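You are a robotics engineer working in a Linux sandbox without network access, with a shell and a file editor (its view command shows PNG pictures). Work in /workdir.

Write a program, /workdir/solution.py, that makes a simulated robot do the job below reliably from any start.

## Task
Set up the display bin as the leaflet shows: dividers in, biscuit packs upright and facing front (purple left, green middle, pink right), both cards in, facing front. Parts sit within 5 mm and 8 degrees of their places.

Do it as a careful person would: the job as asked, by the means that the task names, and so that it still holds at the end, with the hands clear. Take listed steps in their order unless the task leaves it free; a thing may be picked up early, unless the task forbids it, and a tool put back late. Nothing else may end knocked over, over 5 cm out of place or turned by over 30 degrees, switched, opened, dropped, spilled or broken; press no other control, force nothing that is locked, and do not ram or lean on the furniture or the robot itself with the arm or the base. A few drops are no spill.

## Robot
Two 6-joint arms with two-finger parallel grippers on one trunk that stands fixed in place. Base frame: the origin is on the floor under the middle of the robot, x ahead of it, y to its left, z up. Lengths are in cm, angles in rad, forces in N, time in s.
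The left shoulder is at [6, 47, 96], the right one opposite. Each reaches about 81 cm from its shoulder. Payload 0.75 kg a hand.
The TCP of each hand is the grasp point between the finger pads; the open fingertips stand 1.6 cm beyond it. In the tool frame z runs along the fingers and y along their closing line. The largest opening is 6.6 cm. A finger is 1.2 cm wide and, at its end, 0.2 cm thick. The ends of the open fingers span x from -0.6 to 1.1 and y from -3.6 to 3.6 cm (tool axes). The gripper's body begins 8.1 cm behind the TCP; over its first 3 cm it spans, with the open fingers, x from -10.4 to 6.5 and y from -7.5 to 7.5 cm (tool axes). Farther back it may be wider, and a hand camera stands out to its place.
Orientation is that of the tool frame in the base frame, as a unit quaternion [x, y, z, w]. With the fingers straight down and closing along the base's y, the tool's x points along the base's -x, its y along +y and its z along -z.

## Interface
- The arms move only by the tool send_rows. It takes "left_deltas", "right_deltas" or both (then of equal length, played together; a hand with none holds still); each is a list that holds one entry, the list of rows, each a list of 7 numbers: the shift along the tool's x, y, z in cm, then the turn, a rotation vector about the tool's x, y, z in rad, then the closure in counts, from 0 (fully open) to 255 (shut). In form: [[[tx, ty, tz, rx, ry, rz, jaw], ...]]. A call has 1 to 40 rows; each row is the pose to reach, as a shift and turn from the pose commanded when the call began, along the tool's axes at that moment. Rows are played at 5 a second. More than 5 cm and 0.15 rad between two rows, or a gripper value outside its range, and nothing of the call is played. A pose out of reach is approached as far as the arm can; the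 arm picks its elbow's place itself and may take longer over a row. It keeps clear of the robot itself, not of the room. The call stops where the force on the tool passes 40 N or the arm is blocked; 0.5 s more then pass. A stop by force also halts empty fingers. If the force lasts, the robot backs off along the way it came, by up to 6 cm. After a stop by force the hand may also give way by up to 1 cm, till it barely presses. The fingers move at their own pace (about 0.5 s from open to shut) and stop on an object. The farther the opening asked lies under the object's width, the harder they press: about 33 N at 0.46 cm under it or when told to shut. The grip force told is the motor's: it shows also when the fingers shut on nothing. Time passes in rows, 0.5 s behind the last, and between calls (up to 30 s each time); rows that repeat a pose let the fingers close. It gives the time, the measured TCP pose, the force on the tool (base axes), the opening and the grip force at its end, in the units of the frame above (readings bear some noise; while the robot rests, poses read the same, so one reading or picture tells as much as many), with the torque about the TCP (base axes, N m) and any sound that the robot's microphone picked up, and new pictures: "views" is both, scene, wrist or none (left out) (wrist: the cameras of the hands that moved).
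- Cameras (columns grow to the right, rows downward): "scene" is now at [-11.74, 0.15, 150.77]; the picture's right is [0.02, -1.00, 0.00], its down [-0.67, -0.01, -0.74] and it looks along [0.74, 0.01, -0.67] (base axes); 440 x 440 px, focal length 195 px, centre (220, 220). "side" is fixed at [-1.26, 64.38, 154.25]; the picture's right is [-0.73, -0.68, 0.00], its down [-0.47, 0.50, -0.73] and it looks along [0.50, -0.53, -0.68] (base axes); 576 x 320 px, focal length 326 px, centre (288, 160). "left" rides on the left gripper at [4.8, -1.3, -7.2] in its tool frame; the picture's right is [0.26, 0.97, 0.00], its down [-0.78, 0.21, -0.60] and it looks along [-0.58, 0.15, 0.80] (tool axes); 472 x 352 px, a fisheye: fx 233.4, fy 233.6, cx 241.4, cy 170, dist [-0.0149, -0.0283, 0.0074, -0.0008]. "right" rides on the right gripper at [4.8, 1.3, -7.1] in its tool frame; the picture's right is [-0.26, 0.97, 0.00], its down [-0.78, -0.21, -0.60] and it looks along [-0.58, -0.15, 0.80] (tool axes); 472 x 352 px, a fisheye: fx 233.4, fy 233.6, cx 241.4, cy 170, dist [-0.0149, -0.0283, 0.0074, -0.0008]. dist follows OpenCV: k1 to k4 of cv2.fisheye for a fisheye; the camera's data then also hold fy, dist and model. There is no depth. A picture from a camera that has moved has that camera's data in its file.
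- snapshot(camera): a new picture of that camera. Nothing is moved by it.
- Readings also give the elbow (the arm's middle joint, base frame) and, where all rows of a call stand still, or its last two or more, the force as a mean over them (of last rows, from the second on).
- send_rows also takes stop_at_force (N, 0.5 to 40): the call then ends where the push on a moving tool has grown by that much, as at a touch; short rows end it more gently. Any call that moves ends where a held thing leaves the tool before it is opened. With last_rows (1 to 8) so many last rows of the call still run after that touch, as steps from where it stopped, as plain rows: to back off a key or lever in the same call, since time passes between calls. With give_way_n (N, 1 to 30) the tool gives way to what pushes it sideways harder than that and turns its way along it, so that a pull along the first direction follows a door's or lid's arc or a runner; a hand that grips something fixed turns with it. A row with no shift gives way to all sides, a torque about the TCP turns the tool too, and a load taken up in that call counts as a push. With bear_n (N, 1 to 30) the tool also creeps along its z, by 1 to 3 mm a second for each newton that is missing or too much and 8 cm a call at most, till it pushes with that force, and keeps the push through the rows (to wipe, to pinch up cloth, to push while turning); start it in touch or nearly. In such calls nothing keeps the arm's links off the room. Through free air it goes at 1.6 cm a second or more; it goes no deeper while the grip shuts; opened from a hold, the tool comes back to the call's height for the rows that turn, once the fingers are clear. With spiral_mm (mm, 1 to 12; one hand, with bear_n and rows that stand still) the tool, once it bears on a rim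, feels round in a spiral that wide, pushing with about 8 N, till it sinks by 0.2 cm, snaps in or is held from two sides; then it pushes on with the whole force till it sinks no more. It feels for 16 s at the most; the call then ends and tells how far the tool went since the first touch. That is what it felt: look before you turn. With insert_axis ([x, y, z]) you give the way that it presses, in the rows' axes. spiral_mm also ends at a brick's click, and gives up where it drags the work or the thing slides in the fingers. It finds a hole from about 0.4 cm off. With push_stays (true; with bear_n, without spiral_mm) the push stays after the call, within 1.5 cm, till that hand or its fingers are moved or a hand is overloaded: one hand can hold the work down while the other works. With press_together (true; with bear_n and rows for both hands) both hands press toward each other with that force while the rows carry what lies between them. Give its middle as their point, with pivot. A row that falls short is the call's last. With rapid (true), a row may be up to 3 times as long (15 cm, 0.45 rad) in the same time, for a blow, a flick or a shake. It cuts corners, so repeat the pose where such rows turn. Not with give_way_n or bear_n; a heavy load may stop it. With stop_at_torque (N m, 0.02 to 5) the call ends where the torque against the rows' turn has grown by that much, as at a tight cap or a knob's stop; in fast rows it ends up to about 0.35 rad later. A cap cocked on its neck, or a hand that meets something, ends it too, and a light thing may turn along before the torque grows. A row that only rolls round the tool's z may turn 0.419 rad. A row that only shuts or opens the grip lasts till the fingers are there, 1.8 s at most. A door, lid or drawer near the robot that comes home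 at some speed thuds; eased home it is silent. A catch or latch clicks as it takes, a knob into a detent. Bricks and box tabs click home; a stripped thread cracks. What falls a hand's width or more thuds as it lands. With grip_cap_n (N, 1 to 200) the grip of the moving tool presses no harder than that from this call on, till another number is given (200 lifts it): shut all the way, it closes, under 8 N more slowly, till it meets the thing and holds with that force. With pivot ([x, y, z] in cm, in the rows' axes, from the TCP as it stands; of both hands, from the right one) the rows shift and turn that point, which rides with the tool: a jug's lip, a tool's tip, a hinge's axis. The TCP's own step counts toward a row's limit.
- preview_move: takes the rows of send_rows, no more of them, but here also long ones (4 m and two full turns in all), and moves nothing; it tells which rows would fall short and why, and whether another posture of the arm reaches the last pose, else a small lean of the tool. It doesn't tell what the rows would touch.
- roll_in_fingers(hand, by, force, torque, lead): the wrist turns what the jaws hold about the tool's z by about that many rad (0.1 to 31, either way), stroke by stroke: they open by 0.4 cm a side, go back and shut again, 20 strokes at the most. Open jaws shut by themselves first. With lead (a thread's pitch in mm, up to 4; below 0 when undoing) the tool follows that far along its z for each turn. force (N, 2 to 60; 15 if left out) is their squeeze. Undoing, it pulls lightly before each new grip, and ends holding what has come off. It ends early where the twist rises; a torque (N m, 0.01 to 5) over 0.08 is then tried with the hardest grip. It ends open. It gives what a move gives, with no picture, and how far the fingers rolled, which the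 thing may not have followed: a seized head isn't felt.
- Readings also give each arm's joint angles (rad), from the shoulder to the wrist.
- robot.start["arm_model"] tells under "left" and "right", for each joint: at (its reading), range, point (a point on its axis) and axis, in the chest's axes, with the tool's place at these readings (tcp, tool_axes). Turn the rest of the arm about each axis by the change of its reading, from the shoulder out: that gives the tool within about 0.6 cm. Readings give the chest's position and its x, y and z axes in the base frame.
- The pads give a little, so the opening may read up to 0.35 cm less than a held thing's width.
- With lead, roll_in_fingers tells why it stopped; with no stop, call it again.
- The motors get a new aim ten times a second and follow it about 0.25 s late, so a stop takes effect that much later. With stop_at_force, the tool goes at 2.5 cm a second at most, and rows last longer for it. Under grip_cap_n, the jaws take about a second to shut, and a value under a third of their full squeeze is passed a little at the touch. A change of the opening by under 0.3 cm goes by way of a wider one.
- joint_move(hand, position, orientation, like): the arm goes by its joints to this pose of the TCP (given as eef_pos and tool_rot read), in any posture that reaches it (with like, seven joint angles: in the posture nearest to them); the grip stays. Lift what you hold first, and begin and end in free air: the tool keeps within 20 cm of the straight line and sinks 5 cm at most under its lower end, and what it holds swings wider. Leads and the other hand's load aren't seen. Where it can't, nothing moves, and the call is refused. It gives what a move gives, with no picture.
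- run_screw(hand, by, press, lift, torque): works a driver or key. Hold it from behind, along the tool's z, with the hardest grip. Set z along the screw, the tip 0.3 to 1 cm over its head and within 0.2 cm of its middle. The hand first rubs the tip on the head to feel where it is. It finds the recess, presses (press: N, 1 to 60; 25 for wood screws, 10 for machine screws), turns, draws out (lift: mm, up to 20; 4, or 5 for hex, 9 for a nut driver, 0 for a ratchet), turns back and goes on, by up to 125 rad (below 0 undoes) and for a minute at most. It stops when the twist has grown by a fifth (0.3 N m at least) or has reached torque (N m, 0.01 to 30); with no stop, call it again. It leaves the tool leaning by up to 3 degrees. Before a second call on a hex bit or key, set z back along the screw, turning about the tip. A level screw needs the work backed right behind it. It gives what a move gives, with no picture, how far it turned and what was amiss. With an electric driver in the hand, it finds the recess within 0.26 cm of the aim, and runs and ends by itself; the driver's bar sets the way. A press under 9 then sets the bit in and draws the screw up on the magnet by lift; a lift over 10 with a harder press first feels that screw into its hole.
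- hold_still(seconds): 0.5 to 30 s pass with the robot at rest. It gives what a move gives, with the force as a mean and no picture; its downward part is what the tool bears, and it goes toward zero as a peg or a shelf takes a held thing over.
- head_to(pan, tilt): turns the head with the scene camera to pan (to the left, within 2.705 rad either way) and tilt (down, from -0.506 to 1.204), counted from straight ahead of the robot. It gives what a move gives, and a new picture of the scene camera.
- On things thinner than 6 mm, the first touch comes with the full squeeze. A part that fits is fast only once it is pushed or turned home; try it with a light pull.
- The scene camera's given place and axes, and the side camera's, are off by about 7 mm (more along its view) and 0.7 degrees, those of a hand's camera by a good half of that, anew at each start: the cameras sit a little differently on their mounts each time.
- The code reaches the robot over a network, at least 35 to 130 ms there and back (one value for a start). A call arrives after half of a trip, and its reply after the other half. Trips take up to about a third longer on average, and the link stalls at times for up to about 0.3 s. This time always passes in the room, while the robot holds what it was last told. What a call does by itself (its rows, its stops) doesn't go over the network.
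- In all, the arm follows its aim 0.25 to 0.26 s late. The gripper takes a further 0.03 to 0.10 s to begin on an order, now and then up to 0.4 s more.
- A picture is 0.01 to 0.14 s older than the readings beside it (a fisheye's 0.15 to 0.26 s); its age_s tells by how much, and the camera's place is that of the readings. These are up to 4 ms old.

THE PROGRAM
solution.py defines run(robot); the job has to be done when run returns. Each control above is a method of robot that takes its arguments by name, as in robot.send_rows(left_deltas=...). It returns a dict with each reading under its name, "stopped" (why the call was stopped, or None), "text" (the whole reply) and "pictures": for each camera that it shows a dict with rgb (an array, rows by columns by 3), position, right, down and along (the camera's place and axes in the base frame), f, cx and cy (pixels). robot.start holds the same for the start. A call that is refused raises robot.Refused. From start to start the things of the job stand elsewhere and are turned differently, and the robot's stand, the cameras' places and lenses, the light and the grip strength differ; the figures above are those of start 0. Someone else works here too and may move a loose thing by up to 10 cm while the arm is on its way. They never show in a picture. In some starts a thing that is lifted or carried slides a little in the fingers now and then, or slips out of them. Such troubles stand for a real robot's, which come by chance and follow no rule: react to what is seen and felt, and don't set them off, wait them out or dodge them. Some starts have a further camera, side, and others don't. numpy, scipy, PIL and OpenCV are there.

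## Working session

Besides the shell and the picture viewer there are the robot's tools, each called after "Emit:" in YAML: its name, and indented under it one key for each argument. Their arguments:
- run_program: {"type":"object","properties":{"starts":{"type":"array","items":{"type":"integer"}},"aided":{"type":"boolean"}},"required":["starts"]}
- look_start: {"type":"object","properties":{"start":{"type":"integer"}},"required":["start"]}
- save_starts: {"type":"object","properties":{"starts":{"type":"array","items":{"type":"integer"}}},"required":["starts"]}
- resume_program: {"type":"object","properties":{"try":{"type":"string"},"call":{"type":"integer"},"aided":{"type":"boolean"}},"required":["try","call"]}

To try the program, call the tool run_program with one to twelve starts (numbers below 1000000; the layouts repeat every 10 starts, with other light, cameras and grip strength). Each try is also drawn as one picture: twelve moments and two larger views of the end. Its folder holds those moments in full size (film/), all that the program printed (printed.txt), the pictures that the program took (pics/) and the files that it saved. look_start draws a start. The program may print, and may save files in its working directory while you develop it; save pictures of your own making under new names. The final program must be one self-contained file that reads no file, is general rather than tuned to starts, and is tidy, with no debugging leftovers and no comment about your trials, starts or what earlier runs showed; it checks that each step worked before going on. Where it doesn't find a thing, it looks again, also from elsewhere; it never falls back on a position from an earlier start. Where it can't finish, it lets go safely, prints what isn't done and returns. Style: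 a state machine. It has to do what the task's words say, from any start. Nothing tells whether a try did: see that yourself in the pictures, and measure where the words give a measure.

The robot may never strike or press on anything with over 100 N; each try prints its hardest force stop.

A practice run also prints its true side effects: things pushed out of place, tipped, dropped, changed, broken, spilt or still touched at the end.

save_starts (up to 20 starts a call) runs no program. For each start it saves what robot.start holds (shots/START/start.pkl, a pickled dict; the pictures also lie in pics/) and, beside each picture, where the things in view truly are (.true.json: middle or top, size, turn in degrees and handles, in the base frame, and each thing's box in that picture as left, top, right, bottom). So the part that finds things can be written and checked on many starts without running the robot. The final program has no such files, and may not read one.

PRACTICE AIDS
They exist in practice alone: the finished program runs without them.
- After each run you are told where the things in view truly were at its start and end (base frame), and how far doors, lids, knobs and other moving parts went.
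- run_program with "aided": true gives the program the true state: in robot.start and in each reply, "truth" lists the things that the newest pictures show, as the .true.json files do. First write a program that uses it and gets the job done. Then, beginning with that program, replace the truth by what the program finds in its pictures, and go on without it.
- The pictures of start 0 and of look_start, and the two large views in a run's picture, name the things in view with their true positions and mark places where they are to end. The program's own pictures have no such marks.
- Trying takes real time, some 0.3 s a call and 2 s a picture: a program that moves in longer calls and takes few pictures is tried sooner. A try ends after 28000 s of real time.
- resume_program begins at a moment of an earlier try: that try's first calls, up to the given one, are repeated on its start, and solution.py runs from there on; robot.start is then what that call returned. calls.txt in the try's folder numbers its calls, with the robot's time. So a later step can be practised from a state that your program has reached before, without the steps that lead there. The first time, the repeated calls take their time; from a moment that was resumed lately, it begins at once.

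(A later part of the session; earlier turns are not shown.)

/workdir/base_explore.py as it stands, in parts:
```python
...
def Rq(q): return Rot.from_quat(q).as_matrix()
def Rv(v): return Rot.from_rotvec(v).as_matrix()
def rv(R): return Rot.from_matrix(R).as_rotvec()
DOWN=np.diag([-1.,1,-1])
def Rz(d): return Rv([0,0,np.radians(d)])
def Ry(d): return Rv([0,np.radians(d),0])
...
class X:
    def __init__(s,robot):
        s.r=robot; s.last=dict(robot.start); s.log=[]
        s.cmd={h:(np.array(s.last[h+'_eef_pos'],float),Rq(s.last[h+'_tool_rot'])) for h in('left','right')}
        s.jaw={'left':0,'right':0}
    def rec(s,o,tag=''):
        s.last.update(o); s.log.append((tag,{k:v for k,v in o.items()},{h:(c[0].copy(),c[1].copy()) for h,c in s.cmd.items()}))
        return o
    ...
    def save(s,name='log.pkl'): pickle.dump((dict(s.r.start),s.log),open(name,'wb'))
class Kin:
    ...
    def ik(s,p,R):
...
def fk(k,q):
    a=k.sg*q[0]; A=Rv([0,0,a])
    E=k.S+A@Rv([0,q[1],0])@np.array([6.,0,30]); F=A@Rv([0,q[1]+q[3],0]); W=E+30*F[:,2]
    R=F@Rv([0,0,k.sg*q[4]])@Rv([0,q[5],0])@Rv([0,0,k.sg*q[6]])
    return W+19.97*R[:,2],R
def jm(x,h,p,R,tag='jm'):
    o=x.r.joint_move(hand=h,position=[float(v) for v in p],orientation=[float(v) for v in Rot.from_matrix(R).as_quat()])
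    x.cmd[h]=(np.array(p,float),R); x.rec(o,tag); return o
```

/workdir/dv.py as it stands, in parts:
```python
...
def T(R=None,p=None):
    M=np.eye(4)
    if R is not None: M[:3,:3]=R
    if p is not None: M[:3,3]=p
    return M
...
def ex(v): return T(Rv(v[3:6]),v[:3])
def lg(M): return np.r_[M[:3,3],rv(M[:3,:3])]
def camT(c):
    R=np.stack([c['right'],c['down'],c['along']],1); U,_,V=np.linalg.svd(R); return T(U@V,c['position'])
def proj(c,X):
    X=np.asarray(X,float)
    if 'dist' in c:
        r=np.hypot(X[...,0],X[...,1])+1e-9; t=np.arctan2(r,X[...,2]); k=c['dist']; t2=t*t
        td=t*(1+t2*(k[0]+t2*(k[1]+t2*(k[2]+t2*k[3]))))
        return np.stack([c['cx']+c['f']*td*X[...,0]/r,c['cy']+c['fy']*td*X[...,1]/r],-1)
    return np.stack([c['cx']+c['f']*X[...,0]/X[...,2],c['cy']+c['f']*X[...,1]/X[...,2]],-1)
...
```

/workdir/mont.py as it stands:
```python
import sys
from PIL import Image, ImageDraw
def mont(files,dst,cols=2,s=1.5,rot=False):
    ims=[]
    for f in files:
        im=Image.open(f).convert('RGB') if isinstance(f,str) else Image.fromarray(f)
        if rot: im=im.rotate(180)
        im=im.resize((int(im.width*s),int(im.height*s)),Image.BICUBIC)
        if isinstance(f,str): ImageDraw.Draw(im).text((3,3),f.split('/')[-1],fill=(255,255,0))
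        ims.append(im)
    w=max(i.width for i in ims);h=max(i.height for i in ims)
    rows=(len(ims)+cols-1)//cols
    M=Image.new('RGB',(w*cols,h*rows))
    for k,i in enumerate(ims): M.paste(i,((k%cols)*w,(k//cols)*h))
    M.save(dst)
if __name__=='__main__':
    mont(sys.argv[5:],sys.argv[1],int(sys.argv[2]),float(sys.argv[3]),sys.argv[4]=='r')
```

View /workdir/v/a.png

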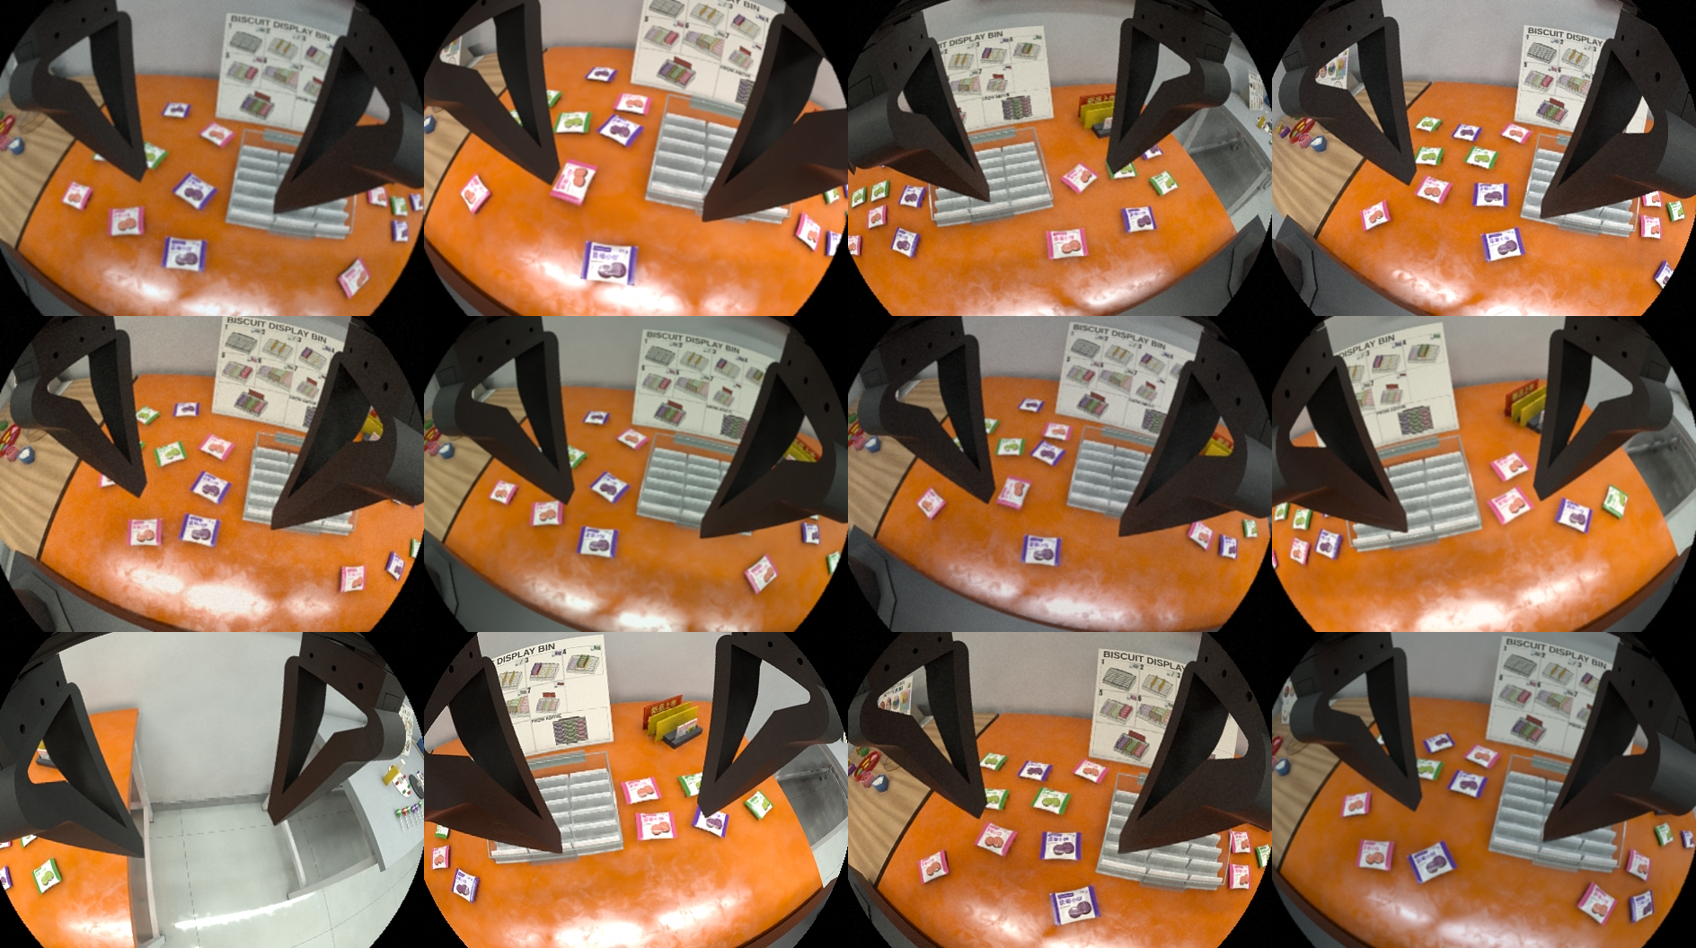

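```bash
cd /workdir; cat >> base_explore.py <<'E'
def jpath(x,k,h,q1,jaw=None,views='none',tag='',hold=2):
    p0,R0=x.cmd[h]; q0,_=k.ik(p0,R0)
    if jaw is None: jaw=x.jaw[h]
    for n in range(2,60):
        t=np.arange(1,n+1)/n; t=0.5*t+0.25*(1-np.cos(np.pi*t))
        P=[(p0,R0)]+[fk(k,q0+(q1-q0)*a) for a in t]
        if all(np.linalg.norm(P[i+1][0]-P[i][0])<4.5 and np.linalg.norm(rv(P[i][1].T@P[i+1][1]))<0.145 for i in range(n)): break
    P=P[1:]+[P[-1]]*hold
    while P:
        m=next((i for i,(p,R) in enumerate(P[:40]) if np.linalg.norm(rv(R0.T@R))>2.8),min(40,len(P)))
        rows=[[float(v) for v in np.r_[R0.T@(p-p0),rv(R0.T@R),jaw]] for p,R in P[:m]]
        p0,R0=P[m-1]; P=P[m:]
        o=x.r.send_rows(**{h+'_deltas':[rows]},views='none' if P else views)
    x.cmd[h]=(p0,R0); x.jaw[h]=jaw; x.rec(o,tag)
    if o['stopped'] or 'reach' in o['text']: print(tag,o['stopped'],[l for l in o['text'].split('\n') if 'reach' in l])
    return o
E
cat base_explore.py > solution.py; cat >> solution.py <<'E'
def run(robot):
    import time; t0=time.time()
    x=X(robot); K={h:Kin(robot.start['arm_model'],h) for h in('left','right')}
    jm(x,'left',[32,48,105],DOWN); jm(x,'right',[32,-48,105],DOWN)
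    x.rec(robot.snapshot(camera='scene'),'scene')
    rng=np.random.default_rng(1)
    for h,sg in (('right',-1),('left',1)):
        k=K[h]
        q=k.ik([30,sg*22,88],Ry(12)@DOWN)[0]
        for j in (0,70,140,200,255): jpath(x,k,h,q,jaw=j,views='wrist',tag=f'jaw{j}',hold=4)
        n=0
        while n<24:
            p=np.array([rng.uniform(28,58),sg*rng.uniform(-6,45 if n%3==0 else 20),rng.uniform(86,95)])
            R=Rv(np.radians([rng.uniform(-35,35),rng.uniform(-35,25),0]))@Rz(rng.choice([0,0,90,-90,-sg*90,180])+rng.uniform(-25,25))@DOWN
            q,D=k.ik(p,R)
            if D>59.5 or D<28 or not .4<q[5]<2.0 or abs(q[4])>1.6 or abs(q[6])>2.8: continue
            a=R@np.array([-.45,0,.89]); c=p+R@[4.8,0,-7]
            if a[2]>-.5: continue
            g=c+a*(75-c[2])/a[2]
            if not(36<g[0]<66 and -10<sg*g[1]<42): continue
            q0=k.ik(*x.cmd[h])[0]
            if min(min(P[2]+(Q@v)[2] for v in([0,0,1.6],[-10.4,0,-8],[6.5,7.5,-8],[6.5,-7.5,-8])) for P,Q in [fk(k,q0+(q-q0)*a) for a in np.linspace(0,1,12)[2:]])<83.5: continue
            jpath(x,k,h,q,jaw=0,views='wrist',tag=f'c{n}'); n+=1
        jpath(x,k,h,k.ik([32,sg*48,105],DOWN)[0])
    x.save(); print('real',time.time()-t0)
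E
```

```text
(no output)
```

Emit:
run_program:
  starts: [0,3]

```text
start 0: the program ran to its end; ended at 248 s after 74 calls; force stops 0; side effects: none; picture: runs/008_start0/film.png
truly, at the start (base frame, cm): bin divider middle [72.4, -35.4, 77.6], turned -90.0 degrees; bin divider middle [75.4, -35.4, 77.6], turned -90.0 degrees; price ticket middle [69.2, -35.5, 77.0], turned -90.0 degrees; header card middle [78.4, -35.4, 78.2], turned -90.0 degrees; blueberry biscuit pack middle [59.7, -44.3, 75.0], turned -117.0 degrees; blueberry biscuit pack middle [41.5, 21.9, 75.0], turned -100.0 degrees; blueberry biscuit pack middle [63.7, 31.8, 75.0], turned -56.0 degrees; blueberry biscuit pack middle [33.4, -33.4, 75.0], turned -134.0 degrees; blueberry biscuit pack middle [54.2, 20.1, 75.0], turned -110.0 degrees; matcha biscuit pack middle [46.8, -32.9, 75.0], turned -99.0 degrees; matcha biscuit pack middle [52.2, 31.8, 75.0], turned -94.0 degrees; matcha biscuit pack middle [48.6, -47.6, 75.0], turned -101.0 degrees; matcha biscuit pack middle [52.5, 48.5, 75.0], turned -94.0 degrees; matcha biscuit pack middle [77.4, 39.0, 75.0], turned -92.0 degrees; strawberry biscuit pack middle [42.9, 32.2, 75.0], turned -93.0 degrees; strawberry biscuit pack middle [41.6, -19.9, 75.0], turned -70.0 degrees
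truly, at the end (base frame, cm): bin divider middle [72.4, -35.4, 77.6], turned -90.0 degrees; bin divider middle [75.4, -35.4, 77.6], turned -90.0 degrees; price ticket middle [69.2, -35.5, 77.0], turned -90.0 degrees; header card middle [78.4, -35.4, 78.2], turned -90.0 degrees; blueberry biscuit pack middle [59.7, -44.3, 75.0], turned -117.0 degrees; blueberry biscuit pack middle [41.5, 21.9, 75.0], turned -100.0 degrees; blueberry biscuit pack middle [63.7, 31.8, 75.0], turned -56.0 degrees; blueberry biscuit pack middle [33.4, -33.4, 75.0], turned -134.0 degrees; blueberry biscuit pack middle [54.2, 20.1, 75.0], turned -110.0 degrees; matcha biscuit pack middle [46.8, -32.9, 75.0], turned -99.0 degrees; matcha biscuit pack middle [52.2, 31.8, 75.0], turned -94.0 degrees; matcha biscuit pack middle [48.6, -47.6, 75.0], turned -101.0 degrees; matcha biscuit pack middle [52.5, 48.5, 75.0], turned -94.0 degrees; matcha biscuit pack middle [77.4, 39.0, 75.0], turned -92.0 degrees; strawberry biscuit pack middle [42.9, 32.2, 75.0], turned -93.0 degrees; strawberry biscuit pack middle [41.6, -19.9, 75.0], turned -70.0 degrees
real 117.47663736343384

start 3: the program ran to its end; ended at 253 s after 74 calls; force stops 0; side effects: none; picture: runs/008_start3/film.png
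truly, at the start (base frame, cm): bin divider middle [65.7, -35.1, 77.6], turned -104.0 degrees; bin divider middle [68.6, -35.8, 77.6], turned -104.0 degrees; price ticket middle [62.6, -34.3, 77.0], turned -104.0 degrees; header card middle [71.6, -36.5, 78.2], turned -104.0 degrees; blueberry biscuit pack middle [54.8, -45.8, 75.0], turned -89.0 degrees; blueberry biscuit pack middle [31.1, 15.7, 75.0], turned -81.0 degrees; blueberry biscuit pack middle [74.1, 31.6, 75.0], turned -93.0 degrees; blueberry biscuit pack middle [38.5, -31.9, 75.0], turned -97.0 degrees; blueberry biscuit pack middle [55.4, 20.8, 75.0], turned -108.0 degrees; matcha biscuit pack middle [52.4, -32.7, 75.0], turned -69.0 degrees; matcha biscuit pack middle [55.2, 31.2, 75.0], turned -78.0 degrees; matcha biscuit pack middle [45.1, -44.3, 75.0], turned -86.0 degrees; matcha biscuit pack middle [53.3, 46.3, 75.0], turned -94.0 degrees; matcha biscuit pack middle [61.9, 42.2, 75.0], turned -93.0 degrees; strawberry biscuit pack middle [42.4, 25.3, 75.0], turned -2.0 degrees; strawberry biscuit pack middle [41.2, -21.2, 75.0], turned -117.0 degrees
truly, at the end (base frame, cm): bin divider middle [65.7, -35.1, 77.6], turned -104.0 degrees; bin divider middle [68.6, -35.8, 77.6], turned -104.0 degrees; price ticket middle [62.6, -34.3, 77.0], turned -104.0 degrees; header card middle [71.6, -36.5, 78.2], turned -104.0 degrees; blueberry biscuit pack middle [54.8, -45.8, 75.0], turned -89.0 degrees; blueberry biscuit pack middle [31.1, 15.7, 75.0], turned -81.0 degrees; blueberry biscuit pack middle [74.1, 31.6, 75.0], turned -93.0 degrees; blueberry biscuit pack middle [38.5, -31.9, 75.0], turned -97.0 degrees; blueberry biscuit pack middle [55.4, 20.8, 75.0], turned -108.0 degrees; matcha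 biscuit pack middle [52.4, -32.7, 75.0], turned -69.0 degrees; matcha biscuit pack middle [55.2, 31.2, 75.0], turned -78.0 degrees; matcha biscuit pack middle [45.1, -44.3, 75.0], turned -86.0 degrees; matcha biscuit pack middle [53.3, 46.3, 75.0], turned -94.0 degrees; matcha biscuit pack middle [61.9, 42.2, 75.0], turned -93.0 degrees; strawberry biscuit pack middle [42.4, 25.3, 75.0], turned -2.0 degrees; strawberry biscuit pack middle [41.2, -21.2, 75.0], turned -117.0 degrees
real 119.79174256324768
```

```bash
cd /workdir; python3 - <<'E'
from dv import *
st,log=pickle.load(open('runs/008_start3/log.pkl','rb'))
L=[(t,o) for t,o,c in log if t.startswith('jaw')]
print([(t,o['right_width'],o['left_width']) for t,o in L])
ims=[]
for i in (0,2):
    im=L[i][1]['pictures']['right']['rgb']; im=(255*(im/255.)**0.55).astype(np.uint8)
    im=cv2.resize(im,None,fx=2,fy=2,interpolation=cv2.INTER_CUBIC)
    for u in range(0,472,50): cv2.line(im,(u*2,0),(u*2,703),(0,255,255),1); cv2.putText(im,str(u),(u*2+2,12),0,.45,(255,255,255))
    for v in range(0,352,50): cv2.line(im,(0,v*2),(943,v*2),(0,255,255),1); cv2.putText(im,str(v),(2,v*2+14),0,.45,(255,255,255))
    ims.append(im)
mont(ims,'v/a.png',2,1)
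E
```

```text
[('jaw0', 6.6, 6.6), ('jaw70', 4.8, 6.6), ('jaw140', 2.99, 6.6), ('jaw200', 1.41, 6.6), ('jaw255', 0.0, 6.6), ('jaw0', 6.56, 6.6), ('jaw70', 6.56, 4.8), ('jaw140', 6.56, 2.99), ('jaw200', 6.56, 1.41), ('jaw255', 6.56, 0.0)]
```

View /workdir/v/a.png

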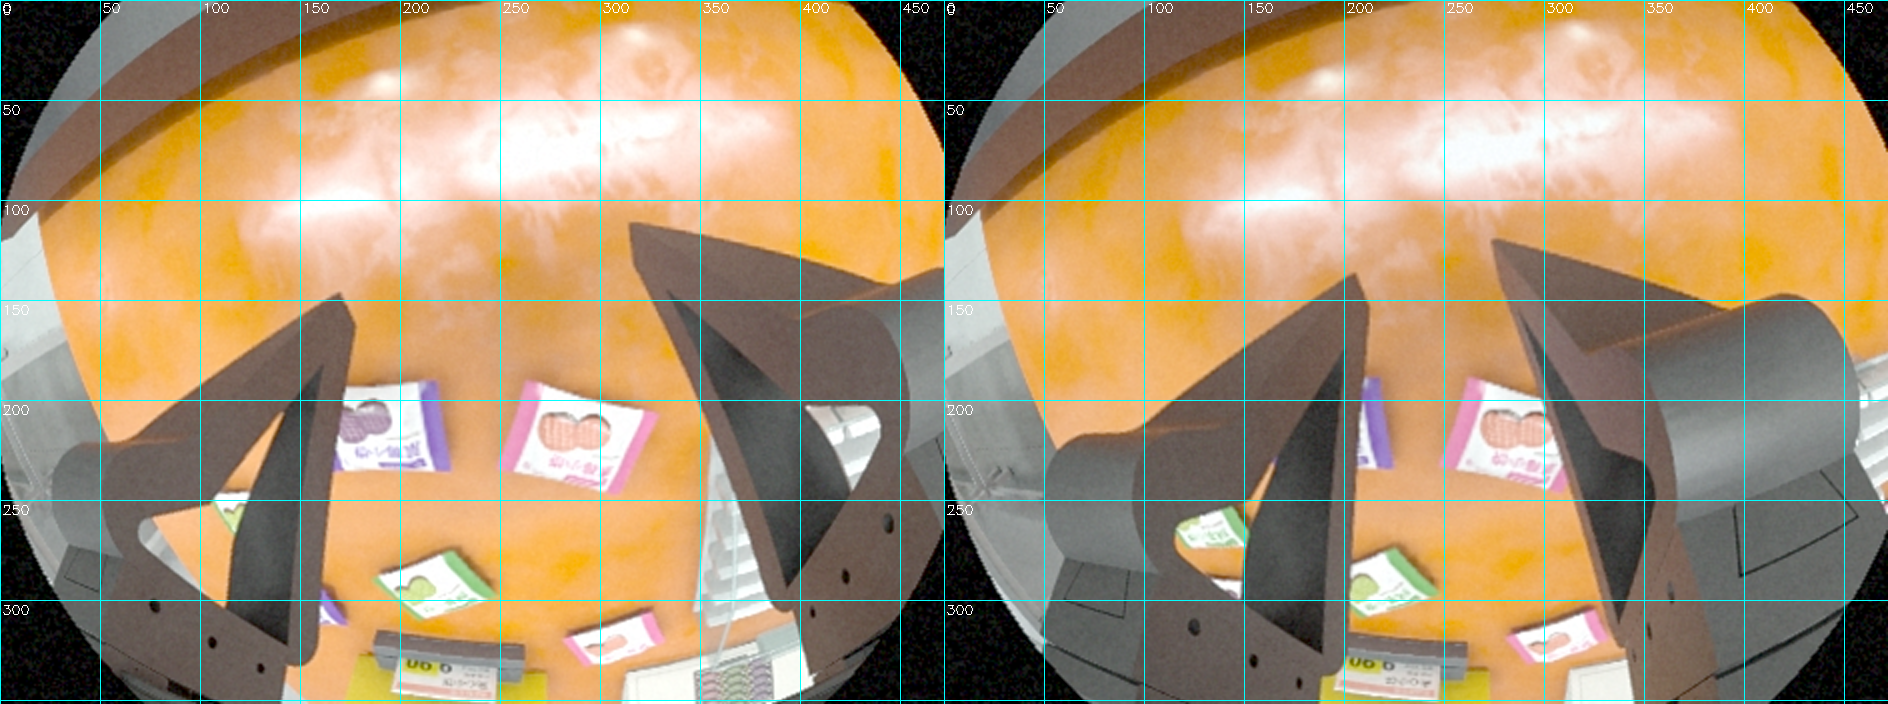

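```bash
cd /workdir; mkdir -p src; cat > src/a_geom.py <<'E'
import numpy as np
import cv2
from scipy.spatial.transform import Rotation

# ---------------------------------------------------------------- frames


def rot(vector):
    return cv2.Rodrigues(np.asarray(vector, float))[0]


def rotvec(R):
    return Rotation.from_matrix(R).as_rotvec()


def frame(R=None, p=None):
    M = np.eye(4)
    if R is not None:
        M[:3, :3] = R
    if p is not None:
        M[:3, 3] = p
    return M


def shift(x=0.0, y=0.0, z=0.0):
    return frame(p=(x, y, z))


def turn(axis, degrees):
    return frame(rot(np.eye(3)["xyz".index(axis)] * np.radians(degrees)))


def inv(M):
    return frame(M[:3, :3].T, -M[:3, :3].T @ M[:3, 3])


def carry(M, points):
    return np.asarray(points, float) @ M[:3, :3].T + M[:3, 3]


def from_six(v):
    return frame(rot(v[3:6]), v[:3])


def to_six(M):
    return np.r_[M[:3, 3], rotvec(M[:3, :3])]


def unit(v):
    v = np.asarray(v, float)
    return v / (np.linalg.norm(v, axis=-1, keepdims=True) + 1e-12)


def heading(M):
    """Turn of a frame's x axis about the vertical, in degrees."""
    return float(np.degrees(np.arctan2(M[1, 0], M[0, 0])))


def wrap(degrees):
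    return (degrees + 180.0) % 360.0 - 180.0


def spread(cm, degrees):
    """Six standard deviations from one for the shifts and one for the turns."""
    return np.r_[np.broadcast_to(cm, 3), np.radians(np.broadcast_to(degrees, 3))]

E
cat > edge0.py <<'E'
# development version of the edge engine
from dv import *
exec(open('/workdir/src/a_geom.py').read())
def maps(pic):
    f=cv2.GaussianBlur(pic['rgb'].astype(np.float32),(0,0),0.8)+6
    R,G,B=f[...,0],f[...,1],f[...,2]; S=R+G+B
    m={'light':np.log(S),'max':np.log(f.max(2))}
    m['dark']=-np.sqrt(f.max(2))/4
    m['light']=np.sqrt(S/3)/4
    m['grey']=-(R-B)/S*3
    m['pack']=(B+2*np.maximum(0,G-.62*R))/120
    m['yellow']=(G-B-1.2*np.maximum(0,R-G))/S*3
    return m
def sample(m,uv): 
    uv=uv.astype(np.float32); sh=uv.shape[:-1]; uv=uv.reshape(sh[0],-1,2)
    return cv2.remap(m,uv[...,0],uv[...,1],cv2.INTER_LINEAR,borderMode=cv2.BORDER_REPLICATE).reshape(sh)
def match(pic,X,D,I,kind,reach):
    if 'maps' not in pic: pic['maps']=maps(pic)
    uv=proj(pic,X); t=unit(proj(pic,X+.01*D)-uv); n=np.stack([-t[:,1],t[:,0]],1)
    n*=-np.sign(((proj(pic,X+.01*I)-uv)*n).sum(1)+1e-12)[:,None]
    s=np.arange(-reach-1,reach+1.01,.5)
    P=uv[:,None,None]+s[None,:,None,None]*n[:,None,None]+np.array([-1.5,0,1.5])[None,None,:,None]*t[:,None,None]
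    prof=np.zeros((len(X),len(s)))
    for k in set(kind): 
        i=kind==k; prof[i]=sample(pic['maps'][k],P[i]).mean(2)
    g=prof[:,:-4]-prof[:,4:]; s=s[2:-2]
    peak=np.zeros_like(g,bool); peak[:,1:-1]=(g[:,1:-1]>=g[:,:-2])&(g[:,1:-1]>g[:,2:])
    sc=np.where(peak,g*np.exp(-.5*(s/(.7*reach))**2),-1); j=np.clip(sc.argmax(1),1,len(s)-2); r=np.arange(len(X))
    a,b,c=g[r,j-1],g[r,j],g[r,j+1]; off=s[j]+.5*np.clip(.5*(a-c)/np.minimum(a-2*b+c,-1e-9),-1,1)
    w=np.clip(b/.25,0,1)*(sc[r,j]>.03)
    H,W=pic['rgb'].shape[:2]
    ok=(uv[:,0]>3)&(uv[:,0]<W-4)&(uv[:,1]>3)&(uv[:,1]<H-4)
    if 'dist' in pic: ok&=np.hypot(uv[:,0]-pic['cx'],uv[:,1]-pic['cy'])<232
    return uv+off[:,None]*n,n,w*ok
def edges(L):
    X=[];D=[];I=[];K=[]
    for a,b,n,i,k in L:
        a=np.array(a,float);b=np.array(b,float)
        X.append(a+(b-a)*((np.arange(n)+.5)/n)[:,None]); D.append(np.tile(unit(b-a),(n,1))); I.append(np.tile(i,(n,1))); K+=[k]*n
    return np.vstack(X),np.vstack(D),np.vstack(I).astype(float),np.array(K)
def show(pic,uv,found,w,s=2,gam=.7):
    im=cv2.resize((255*(pic['rgb']/255.)**gam).astype(np.uint8),None,fx=s,fy=s,interpolation=cv2.INTER_CUBIC)
    for a,b,c in zip(uv,found,w):
        A=tuple(((a+.5)*s*16-8).astype(int));B=tuple(((b+.5)*s*16-8).astype(int))
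        if c>0: cv2.line(im,A,B,(255,0,0),1,cv2.LINE_AA,4)
        cv2.circle(im,A,14,(0,255,255) if c>0 else (0,0,255),-1,cv2.LINE_AA,4)
    return im
def nominal(h):
    s=1 if h=='right' else -1
    r=unit([-.257*s,.966,0]); a=np.array([-.577,-.154*s,.802]); a=unit(a-r*(a@r))
    return frame(np.stack([r,np.cross(a,r),a],1),[4.8,1.28*s,-7.2])
E
cat > fitfinger.py <<'E'
from edge0 import *
from scipy.optimize import least_squares
items=[]; 
for s in (0,3):
    st,log=pickle.load(open(f'runs/008_start{s}/log.pkl','rb'))
    for t,o,c in log:
        if t.startswith('jaw'):
            for h,p in o['pictures'].items():
                if o[h+'_width']>2: items.append(((s,h),p,o[h+'_width']))
G={}
for s in range(30):
    d=pickle.load(open(f'shots/{s}/start.pkl','rb'))
    for h in('left','right'):
        items.append(((s,h),d['pictures'][h],d[h+'_width']))
        G.setdefault(h,[]).append(lg(inv(T(Rq(d[h+'_tool_rot']),d[h+'_eef_pos']))@camT(d['pictures'][h])))
np.set_printoptions(precision=3)
for h in G: print(h,np.mean(G[h],0),np.std(G[h],0),lg(nominal(h)))
NOM={h:ex(np.mean(G[h],0)) for h in G}
keys=sorted(set(i[0] for i in items))
def model(v,w):
    xa,za,xb,zb,xc,sa,xd,sd,s0,sc=v; L=[]
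    for sg in(1,-1):
        f=lambda x,s,z:[x,sg*(w/2+s+s0),z]
        L+=[(f(xb+(xc-xb)*.04,0,zb-.28),f(xc,sc,-5),16,[1,0,0],'dark'),(f(xa-.15,0,za),f(xb+.15,0,zb),5,[0,0,-1],'dark'),(f(xa,sa,za),f(xd,sd,-2.5),14,[-1,-sg*.3,0],'dark')]
    return edges(L)
v=np.array([.6,1.6,-.6,1.6,-.9,.1,2.5,1.3,0,0]); m={k:np.zeros(6) for k in keys}
def pts(v,mm,k,w):
    X,D,I,K=model(v,w); M=inv(frame(p=mm[:3])@NOM[k[1]]@frame(rot(mm[3:]))); return carry(M,X),D@M[:3,:3].T,I@M[:3,:3].T,K
sig=spread(.4,.4)
for it,reach in enumerate([30,25,20,14,10,6,4,3,3]):
    ob=[match(p,*pts(v,m[k],k,w),reach) for k,p,w in items]
    sc=max(.5,reach/4)
    for _ in range(4):
        n=10+6*len(keys); H=np.zeros((n,n)); g=np.zeros(n); allr=[]
        for (k,p,w),(f,nn,ww) in zip(items,ob):
            x=np.r_[v,m[k]]; F=lambda x:((proj(p,pts(x[:10],x[10:],k,w)[0])-f)*nn).sum(1)
            r=F(x); J=np.stack([(F(x+1e-4*e)-r)/1e-4 for e in np.eye(16)],1); W=ww/(1+(r/sc)**2)**2/sc**2/3
            i=np.r_[:10,10+6*keys.index(k)+np.arange(6)]; H[np.ix_(i,i)]+=J.T@(J*W[:,None]); g[i]+=J.T@(W*r); allr.append(r[ww>0])
        pr=np.r_[np.full(10,.01),np.tile(1/sig**2,len(keys))]; x=np.r_[np.zeros(10),np.concatenate([m[k] for k in keys])]
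        d=-np.linalg.solve(H+np.diag(pr),g+pr*x); v=v+d[:10]
        for j,k in enumerate(keys): m[k]=m[k]+d[10+6*j:16+6*j]
    print(reach,v,np.median(np.abs(np.concatenate(allr))))
A=np.array([m[k] for k in keys]); print(A.mean(0),A.std(0),np.abs(A).max(0)); print({k:m[k] for k in keys if k[0] in(0,3)})
ims=[]
for j in (0,2,7,20,33,50):
    k,p,w=items[j]; ims.append(show(p,proj(p,pts(v,m[k],k,w)[0]),ob[j][0],ob[j][2],1.2))
mont(ims,'v/a.png',3,1)
pickle.dump((v,m,NOM),open('finger.pkl','wb'))
E
python3 fitfinger.py
```

```text
left [ 4.813 -1.282 -7.209 -0.544 -0.418  1.264] [0.048 0.051 0.028 0.001 0.001 0.001] [ 4.8   -1.28  -7.2   -0.545 -0.419  1.263]
right [ 4.83   1.269 -7.212 -0.447 -0.582  1.76 ] [0.07  0.051 0.026 0.001 0.001 0.001] [ 4.8    1.28  -7.2   -0.448 -0.583  1.76 ]
30 [ 0.764  1.579 -0.104  1.148 -2.112 -1.204  1.838  0.935 -0.028  0.524] 0.880609142068467
25 [ 1.283  1.806 -0.026  1.6   -2.375 -2.201  1.501  2.952 -0.036  0.617] 0.7062545561857031
20 [ 0.496  1.424 -0.085  1.441 -2.398  2.087  1.803  1.182 -0.02   0.611] 0.5201852971759591
14 [ 0.568  1.511 -0.086  1.524 -2.444  1.376  1.732  1.482 -0.013  0.626] 0.2890412703286298
10 [ 0.676  1.561 -0.112  1.573 -2.494  0.735  1.668  1.756  0.003  0.634] 0.19060423286358108
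6 [ 0.754  1.598 -0.129  1.609 -2.524  0.338  1.624  1.927  0.014  0.637] 0.13413444649319683
4 [ 0.765  1.615 -0.137  1.625 -2.533  0.255  1.619  1.951  0.02   0.636] 0.1124896997000206
3 [ 0.761  1.622 -0.141  1.632 -2.537  0.255  1.621  1.941  0.023  0.636] 0.10215291151619549
3 [ 0.761  1.619 -0.14   1.628 -2.536  0.256  1.621  1.94   0.022  0.636] 0.10138920913516108
[-0.     0.042 -0.    -0.     0.001 -0.   ] [0.338 0.201 0.414 0.003 0.002 0.004] [1.079 0.669 1.13  0.008 0.006 0.009]
{(0, 'left'): array([-0.095,  0.012, -0.055,  0.004,  0.006,  0.005]), (0, 'right'): array([ 0.211,  0.117, -1.001,  0.002, -0.   , -0.001]), (3, 'left'): array([-0.556, -0.021,  1.13 , -0.004,  0.002,  0.004]), (3, 'right'): array([ 0.159,  0.01 , -0.224,  0.008, -0.003,  0.001])}
```

View /workdir/v/a.png

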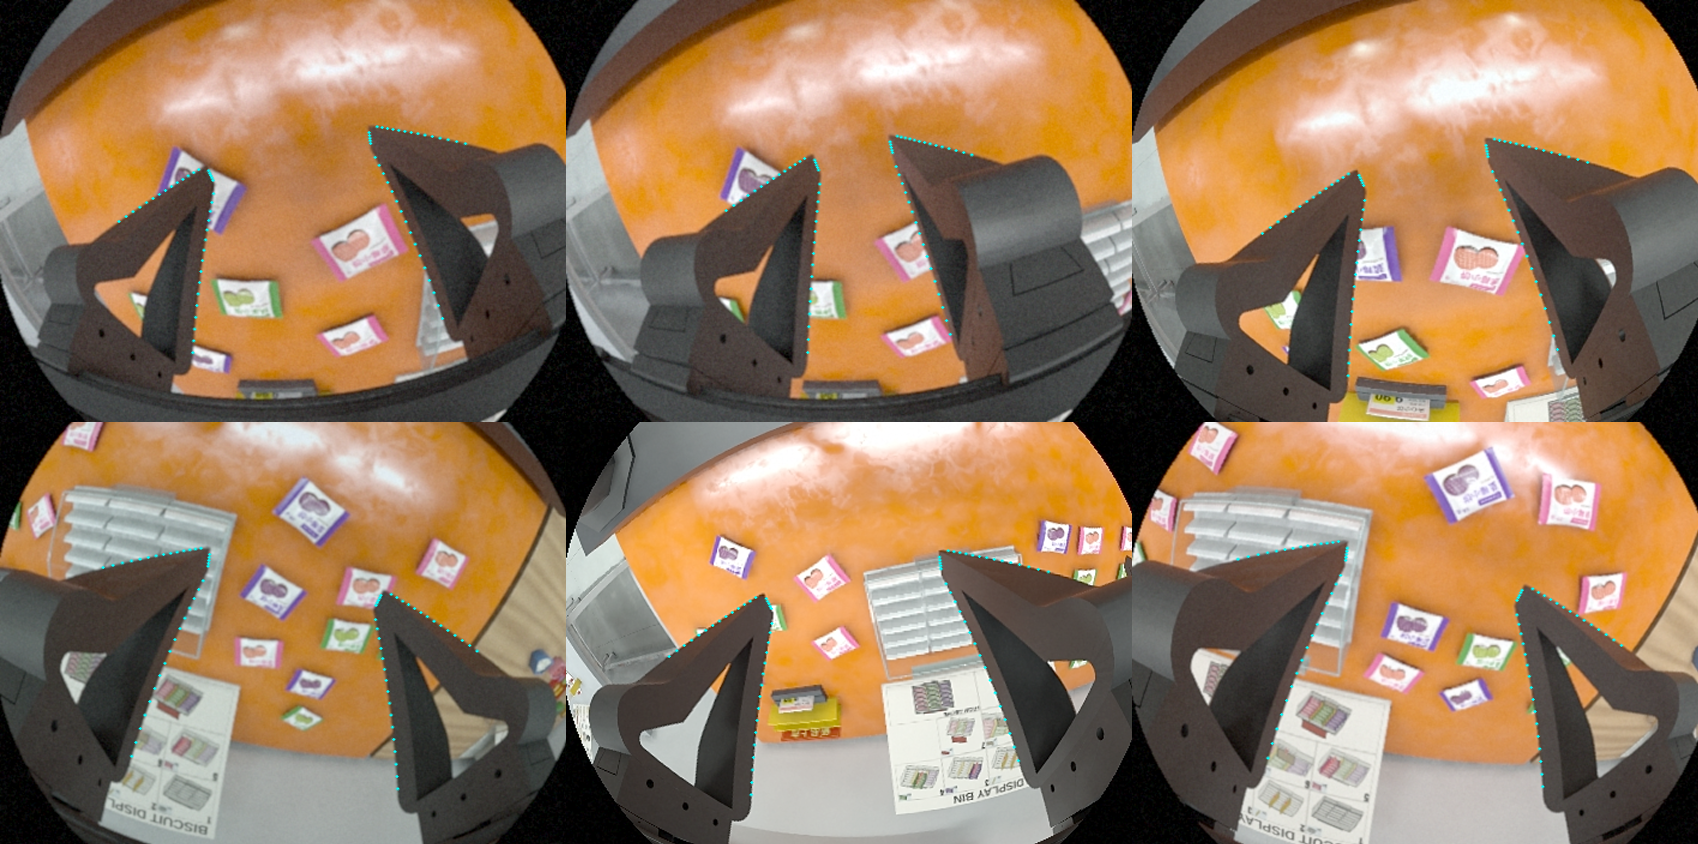

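```bash
cd /workdir
cat >> edge0.py <<'E'
def grip_parts(w):
    P=[]
    for sg in(1,-1):
        f=lambda L:np.array([[x,sg*(w/2+s),z] for x,s,z in L])
        P.append(f([(-.15,0,1.65),(.8,0,1.65),(.8,.27,1.65),(-.15,.27,1.65),(1.65,1.95,-2.5),(1.65,.4,-2.5),(-3.0,.72,-6.1),(-3.0,2.6,-6.1),(1,.72,-6.1),(1,2.6,-6.1)]))
        P.append(f([(1.6,.4,-2.4),(1.6,2.,-2.4),(2.6,.4,-3.3),(2.6,2.3,-3.3),(2.8,.4,-4.5),(2.8,2.5,-4.5),(1.5,.5,-7),(1.5,3.,-7),(-2.9,.7,-7),(-2.9,3,-7)]))
    return P
def grip_mask(pic,mount,w):
    m=np.zeros(pic['rgb'].shape[:2],np.uint8); M=inv(mount)
    for P in grip_parts(w):
        X=carry(M,P)
        from scipy.spatial import ConvexHull
        for tri in ConvexHull(P).simplices:
            Q=np.vstack([np.linspace(X[tri[i]],X[tri[(i+1)%3]],8) for i in range(3)])
            cv2.fillPoly(m,[proj(pic,Q).round().astype(np.int32)],1)
    v,u=np.mgrid[:m.shape[0],:m.shape[1]]; d=ray(pic,np.stack([u,v],-1))@mount[:3,:3].T
    m|=(d[...,2]<-d[...,0]*(-6.55-mount[2,3])/(mount[0,3]+3.2)+.03)
    return cv2.dilate(m,np.ones((5,5),np.uint8))>0
E
python3 - <<'E'
from edge0 import *
v,m,NOM=pickle.load(open('finger.pkl','rb'))
ims=[]
for s,h,j in [(0,'right',0),(0,'right',2),(3,'left',0),(3,'left',3),(0,'left',4),(3,'right',4)]:
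    st,log=pickle.load(open(f'runs/008_start{s}/log.pkl','rb'))
    o=[o for t,o,c in log if t.startswith('jaw') and h in o['pictures']][j]; p=o['pictures'][h]
    mm=m[(s,h)]; M=frame(p=mm[:3])@NOM[h]@frame(rot(mm[3:]))
    k=grip_mask(p,M,o[h+'_width']); im=(255*(p['rgb']/255.)**.6).astype(np.uint8); im[k]=im[k]*.6+[0,0,100]; ims.append(im)
mont(ims,'v/a.png',3,1)
E
```

```text
(no output)
```

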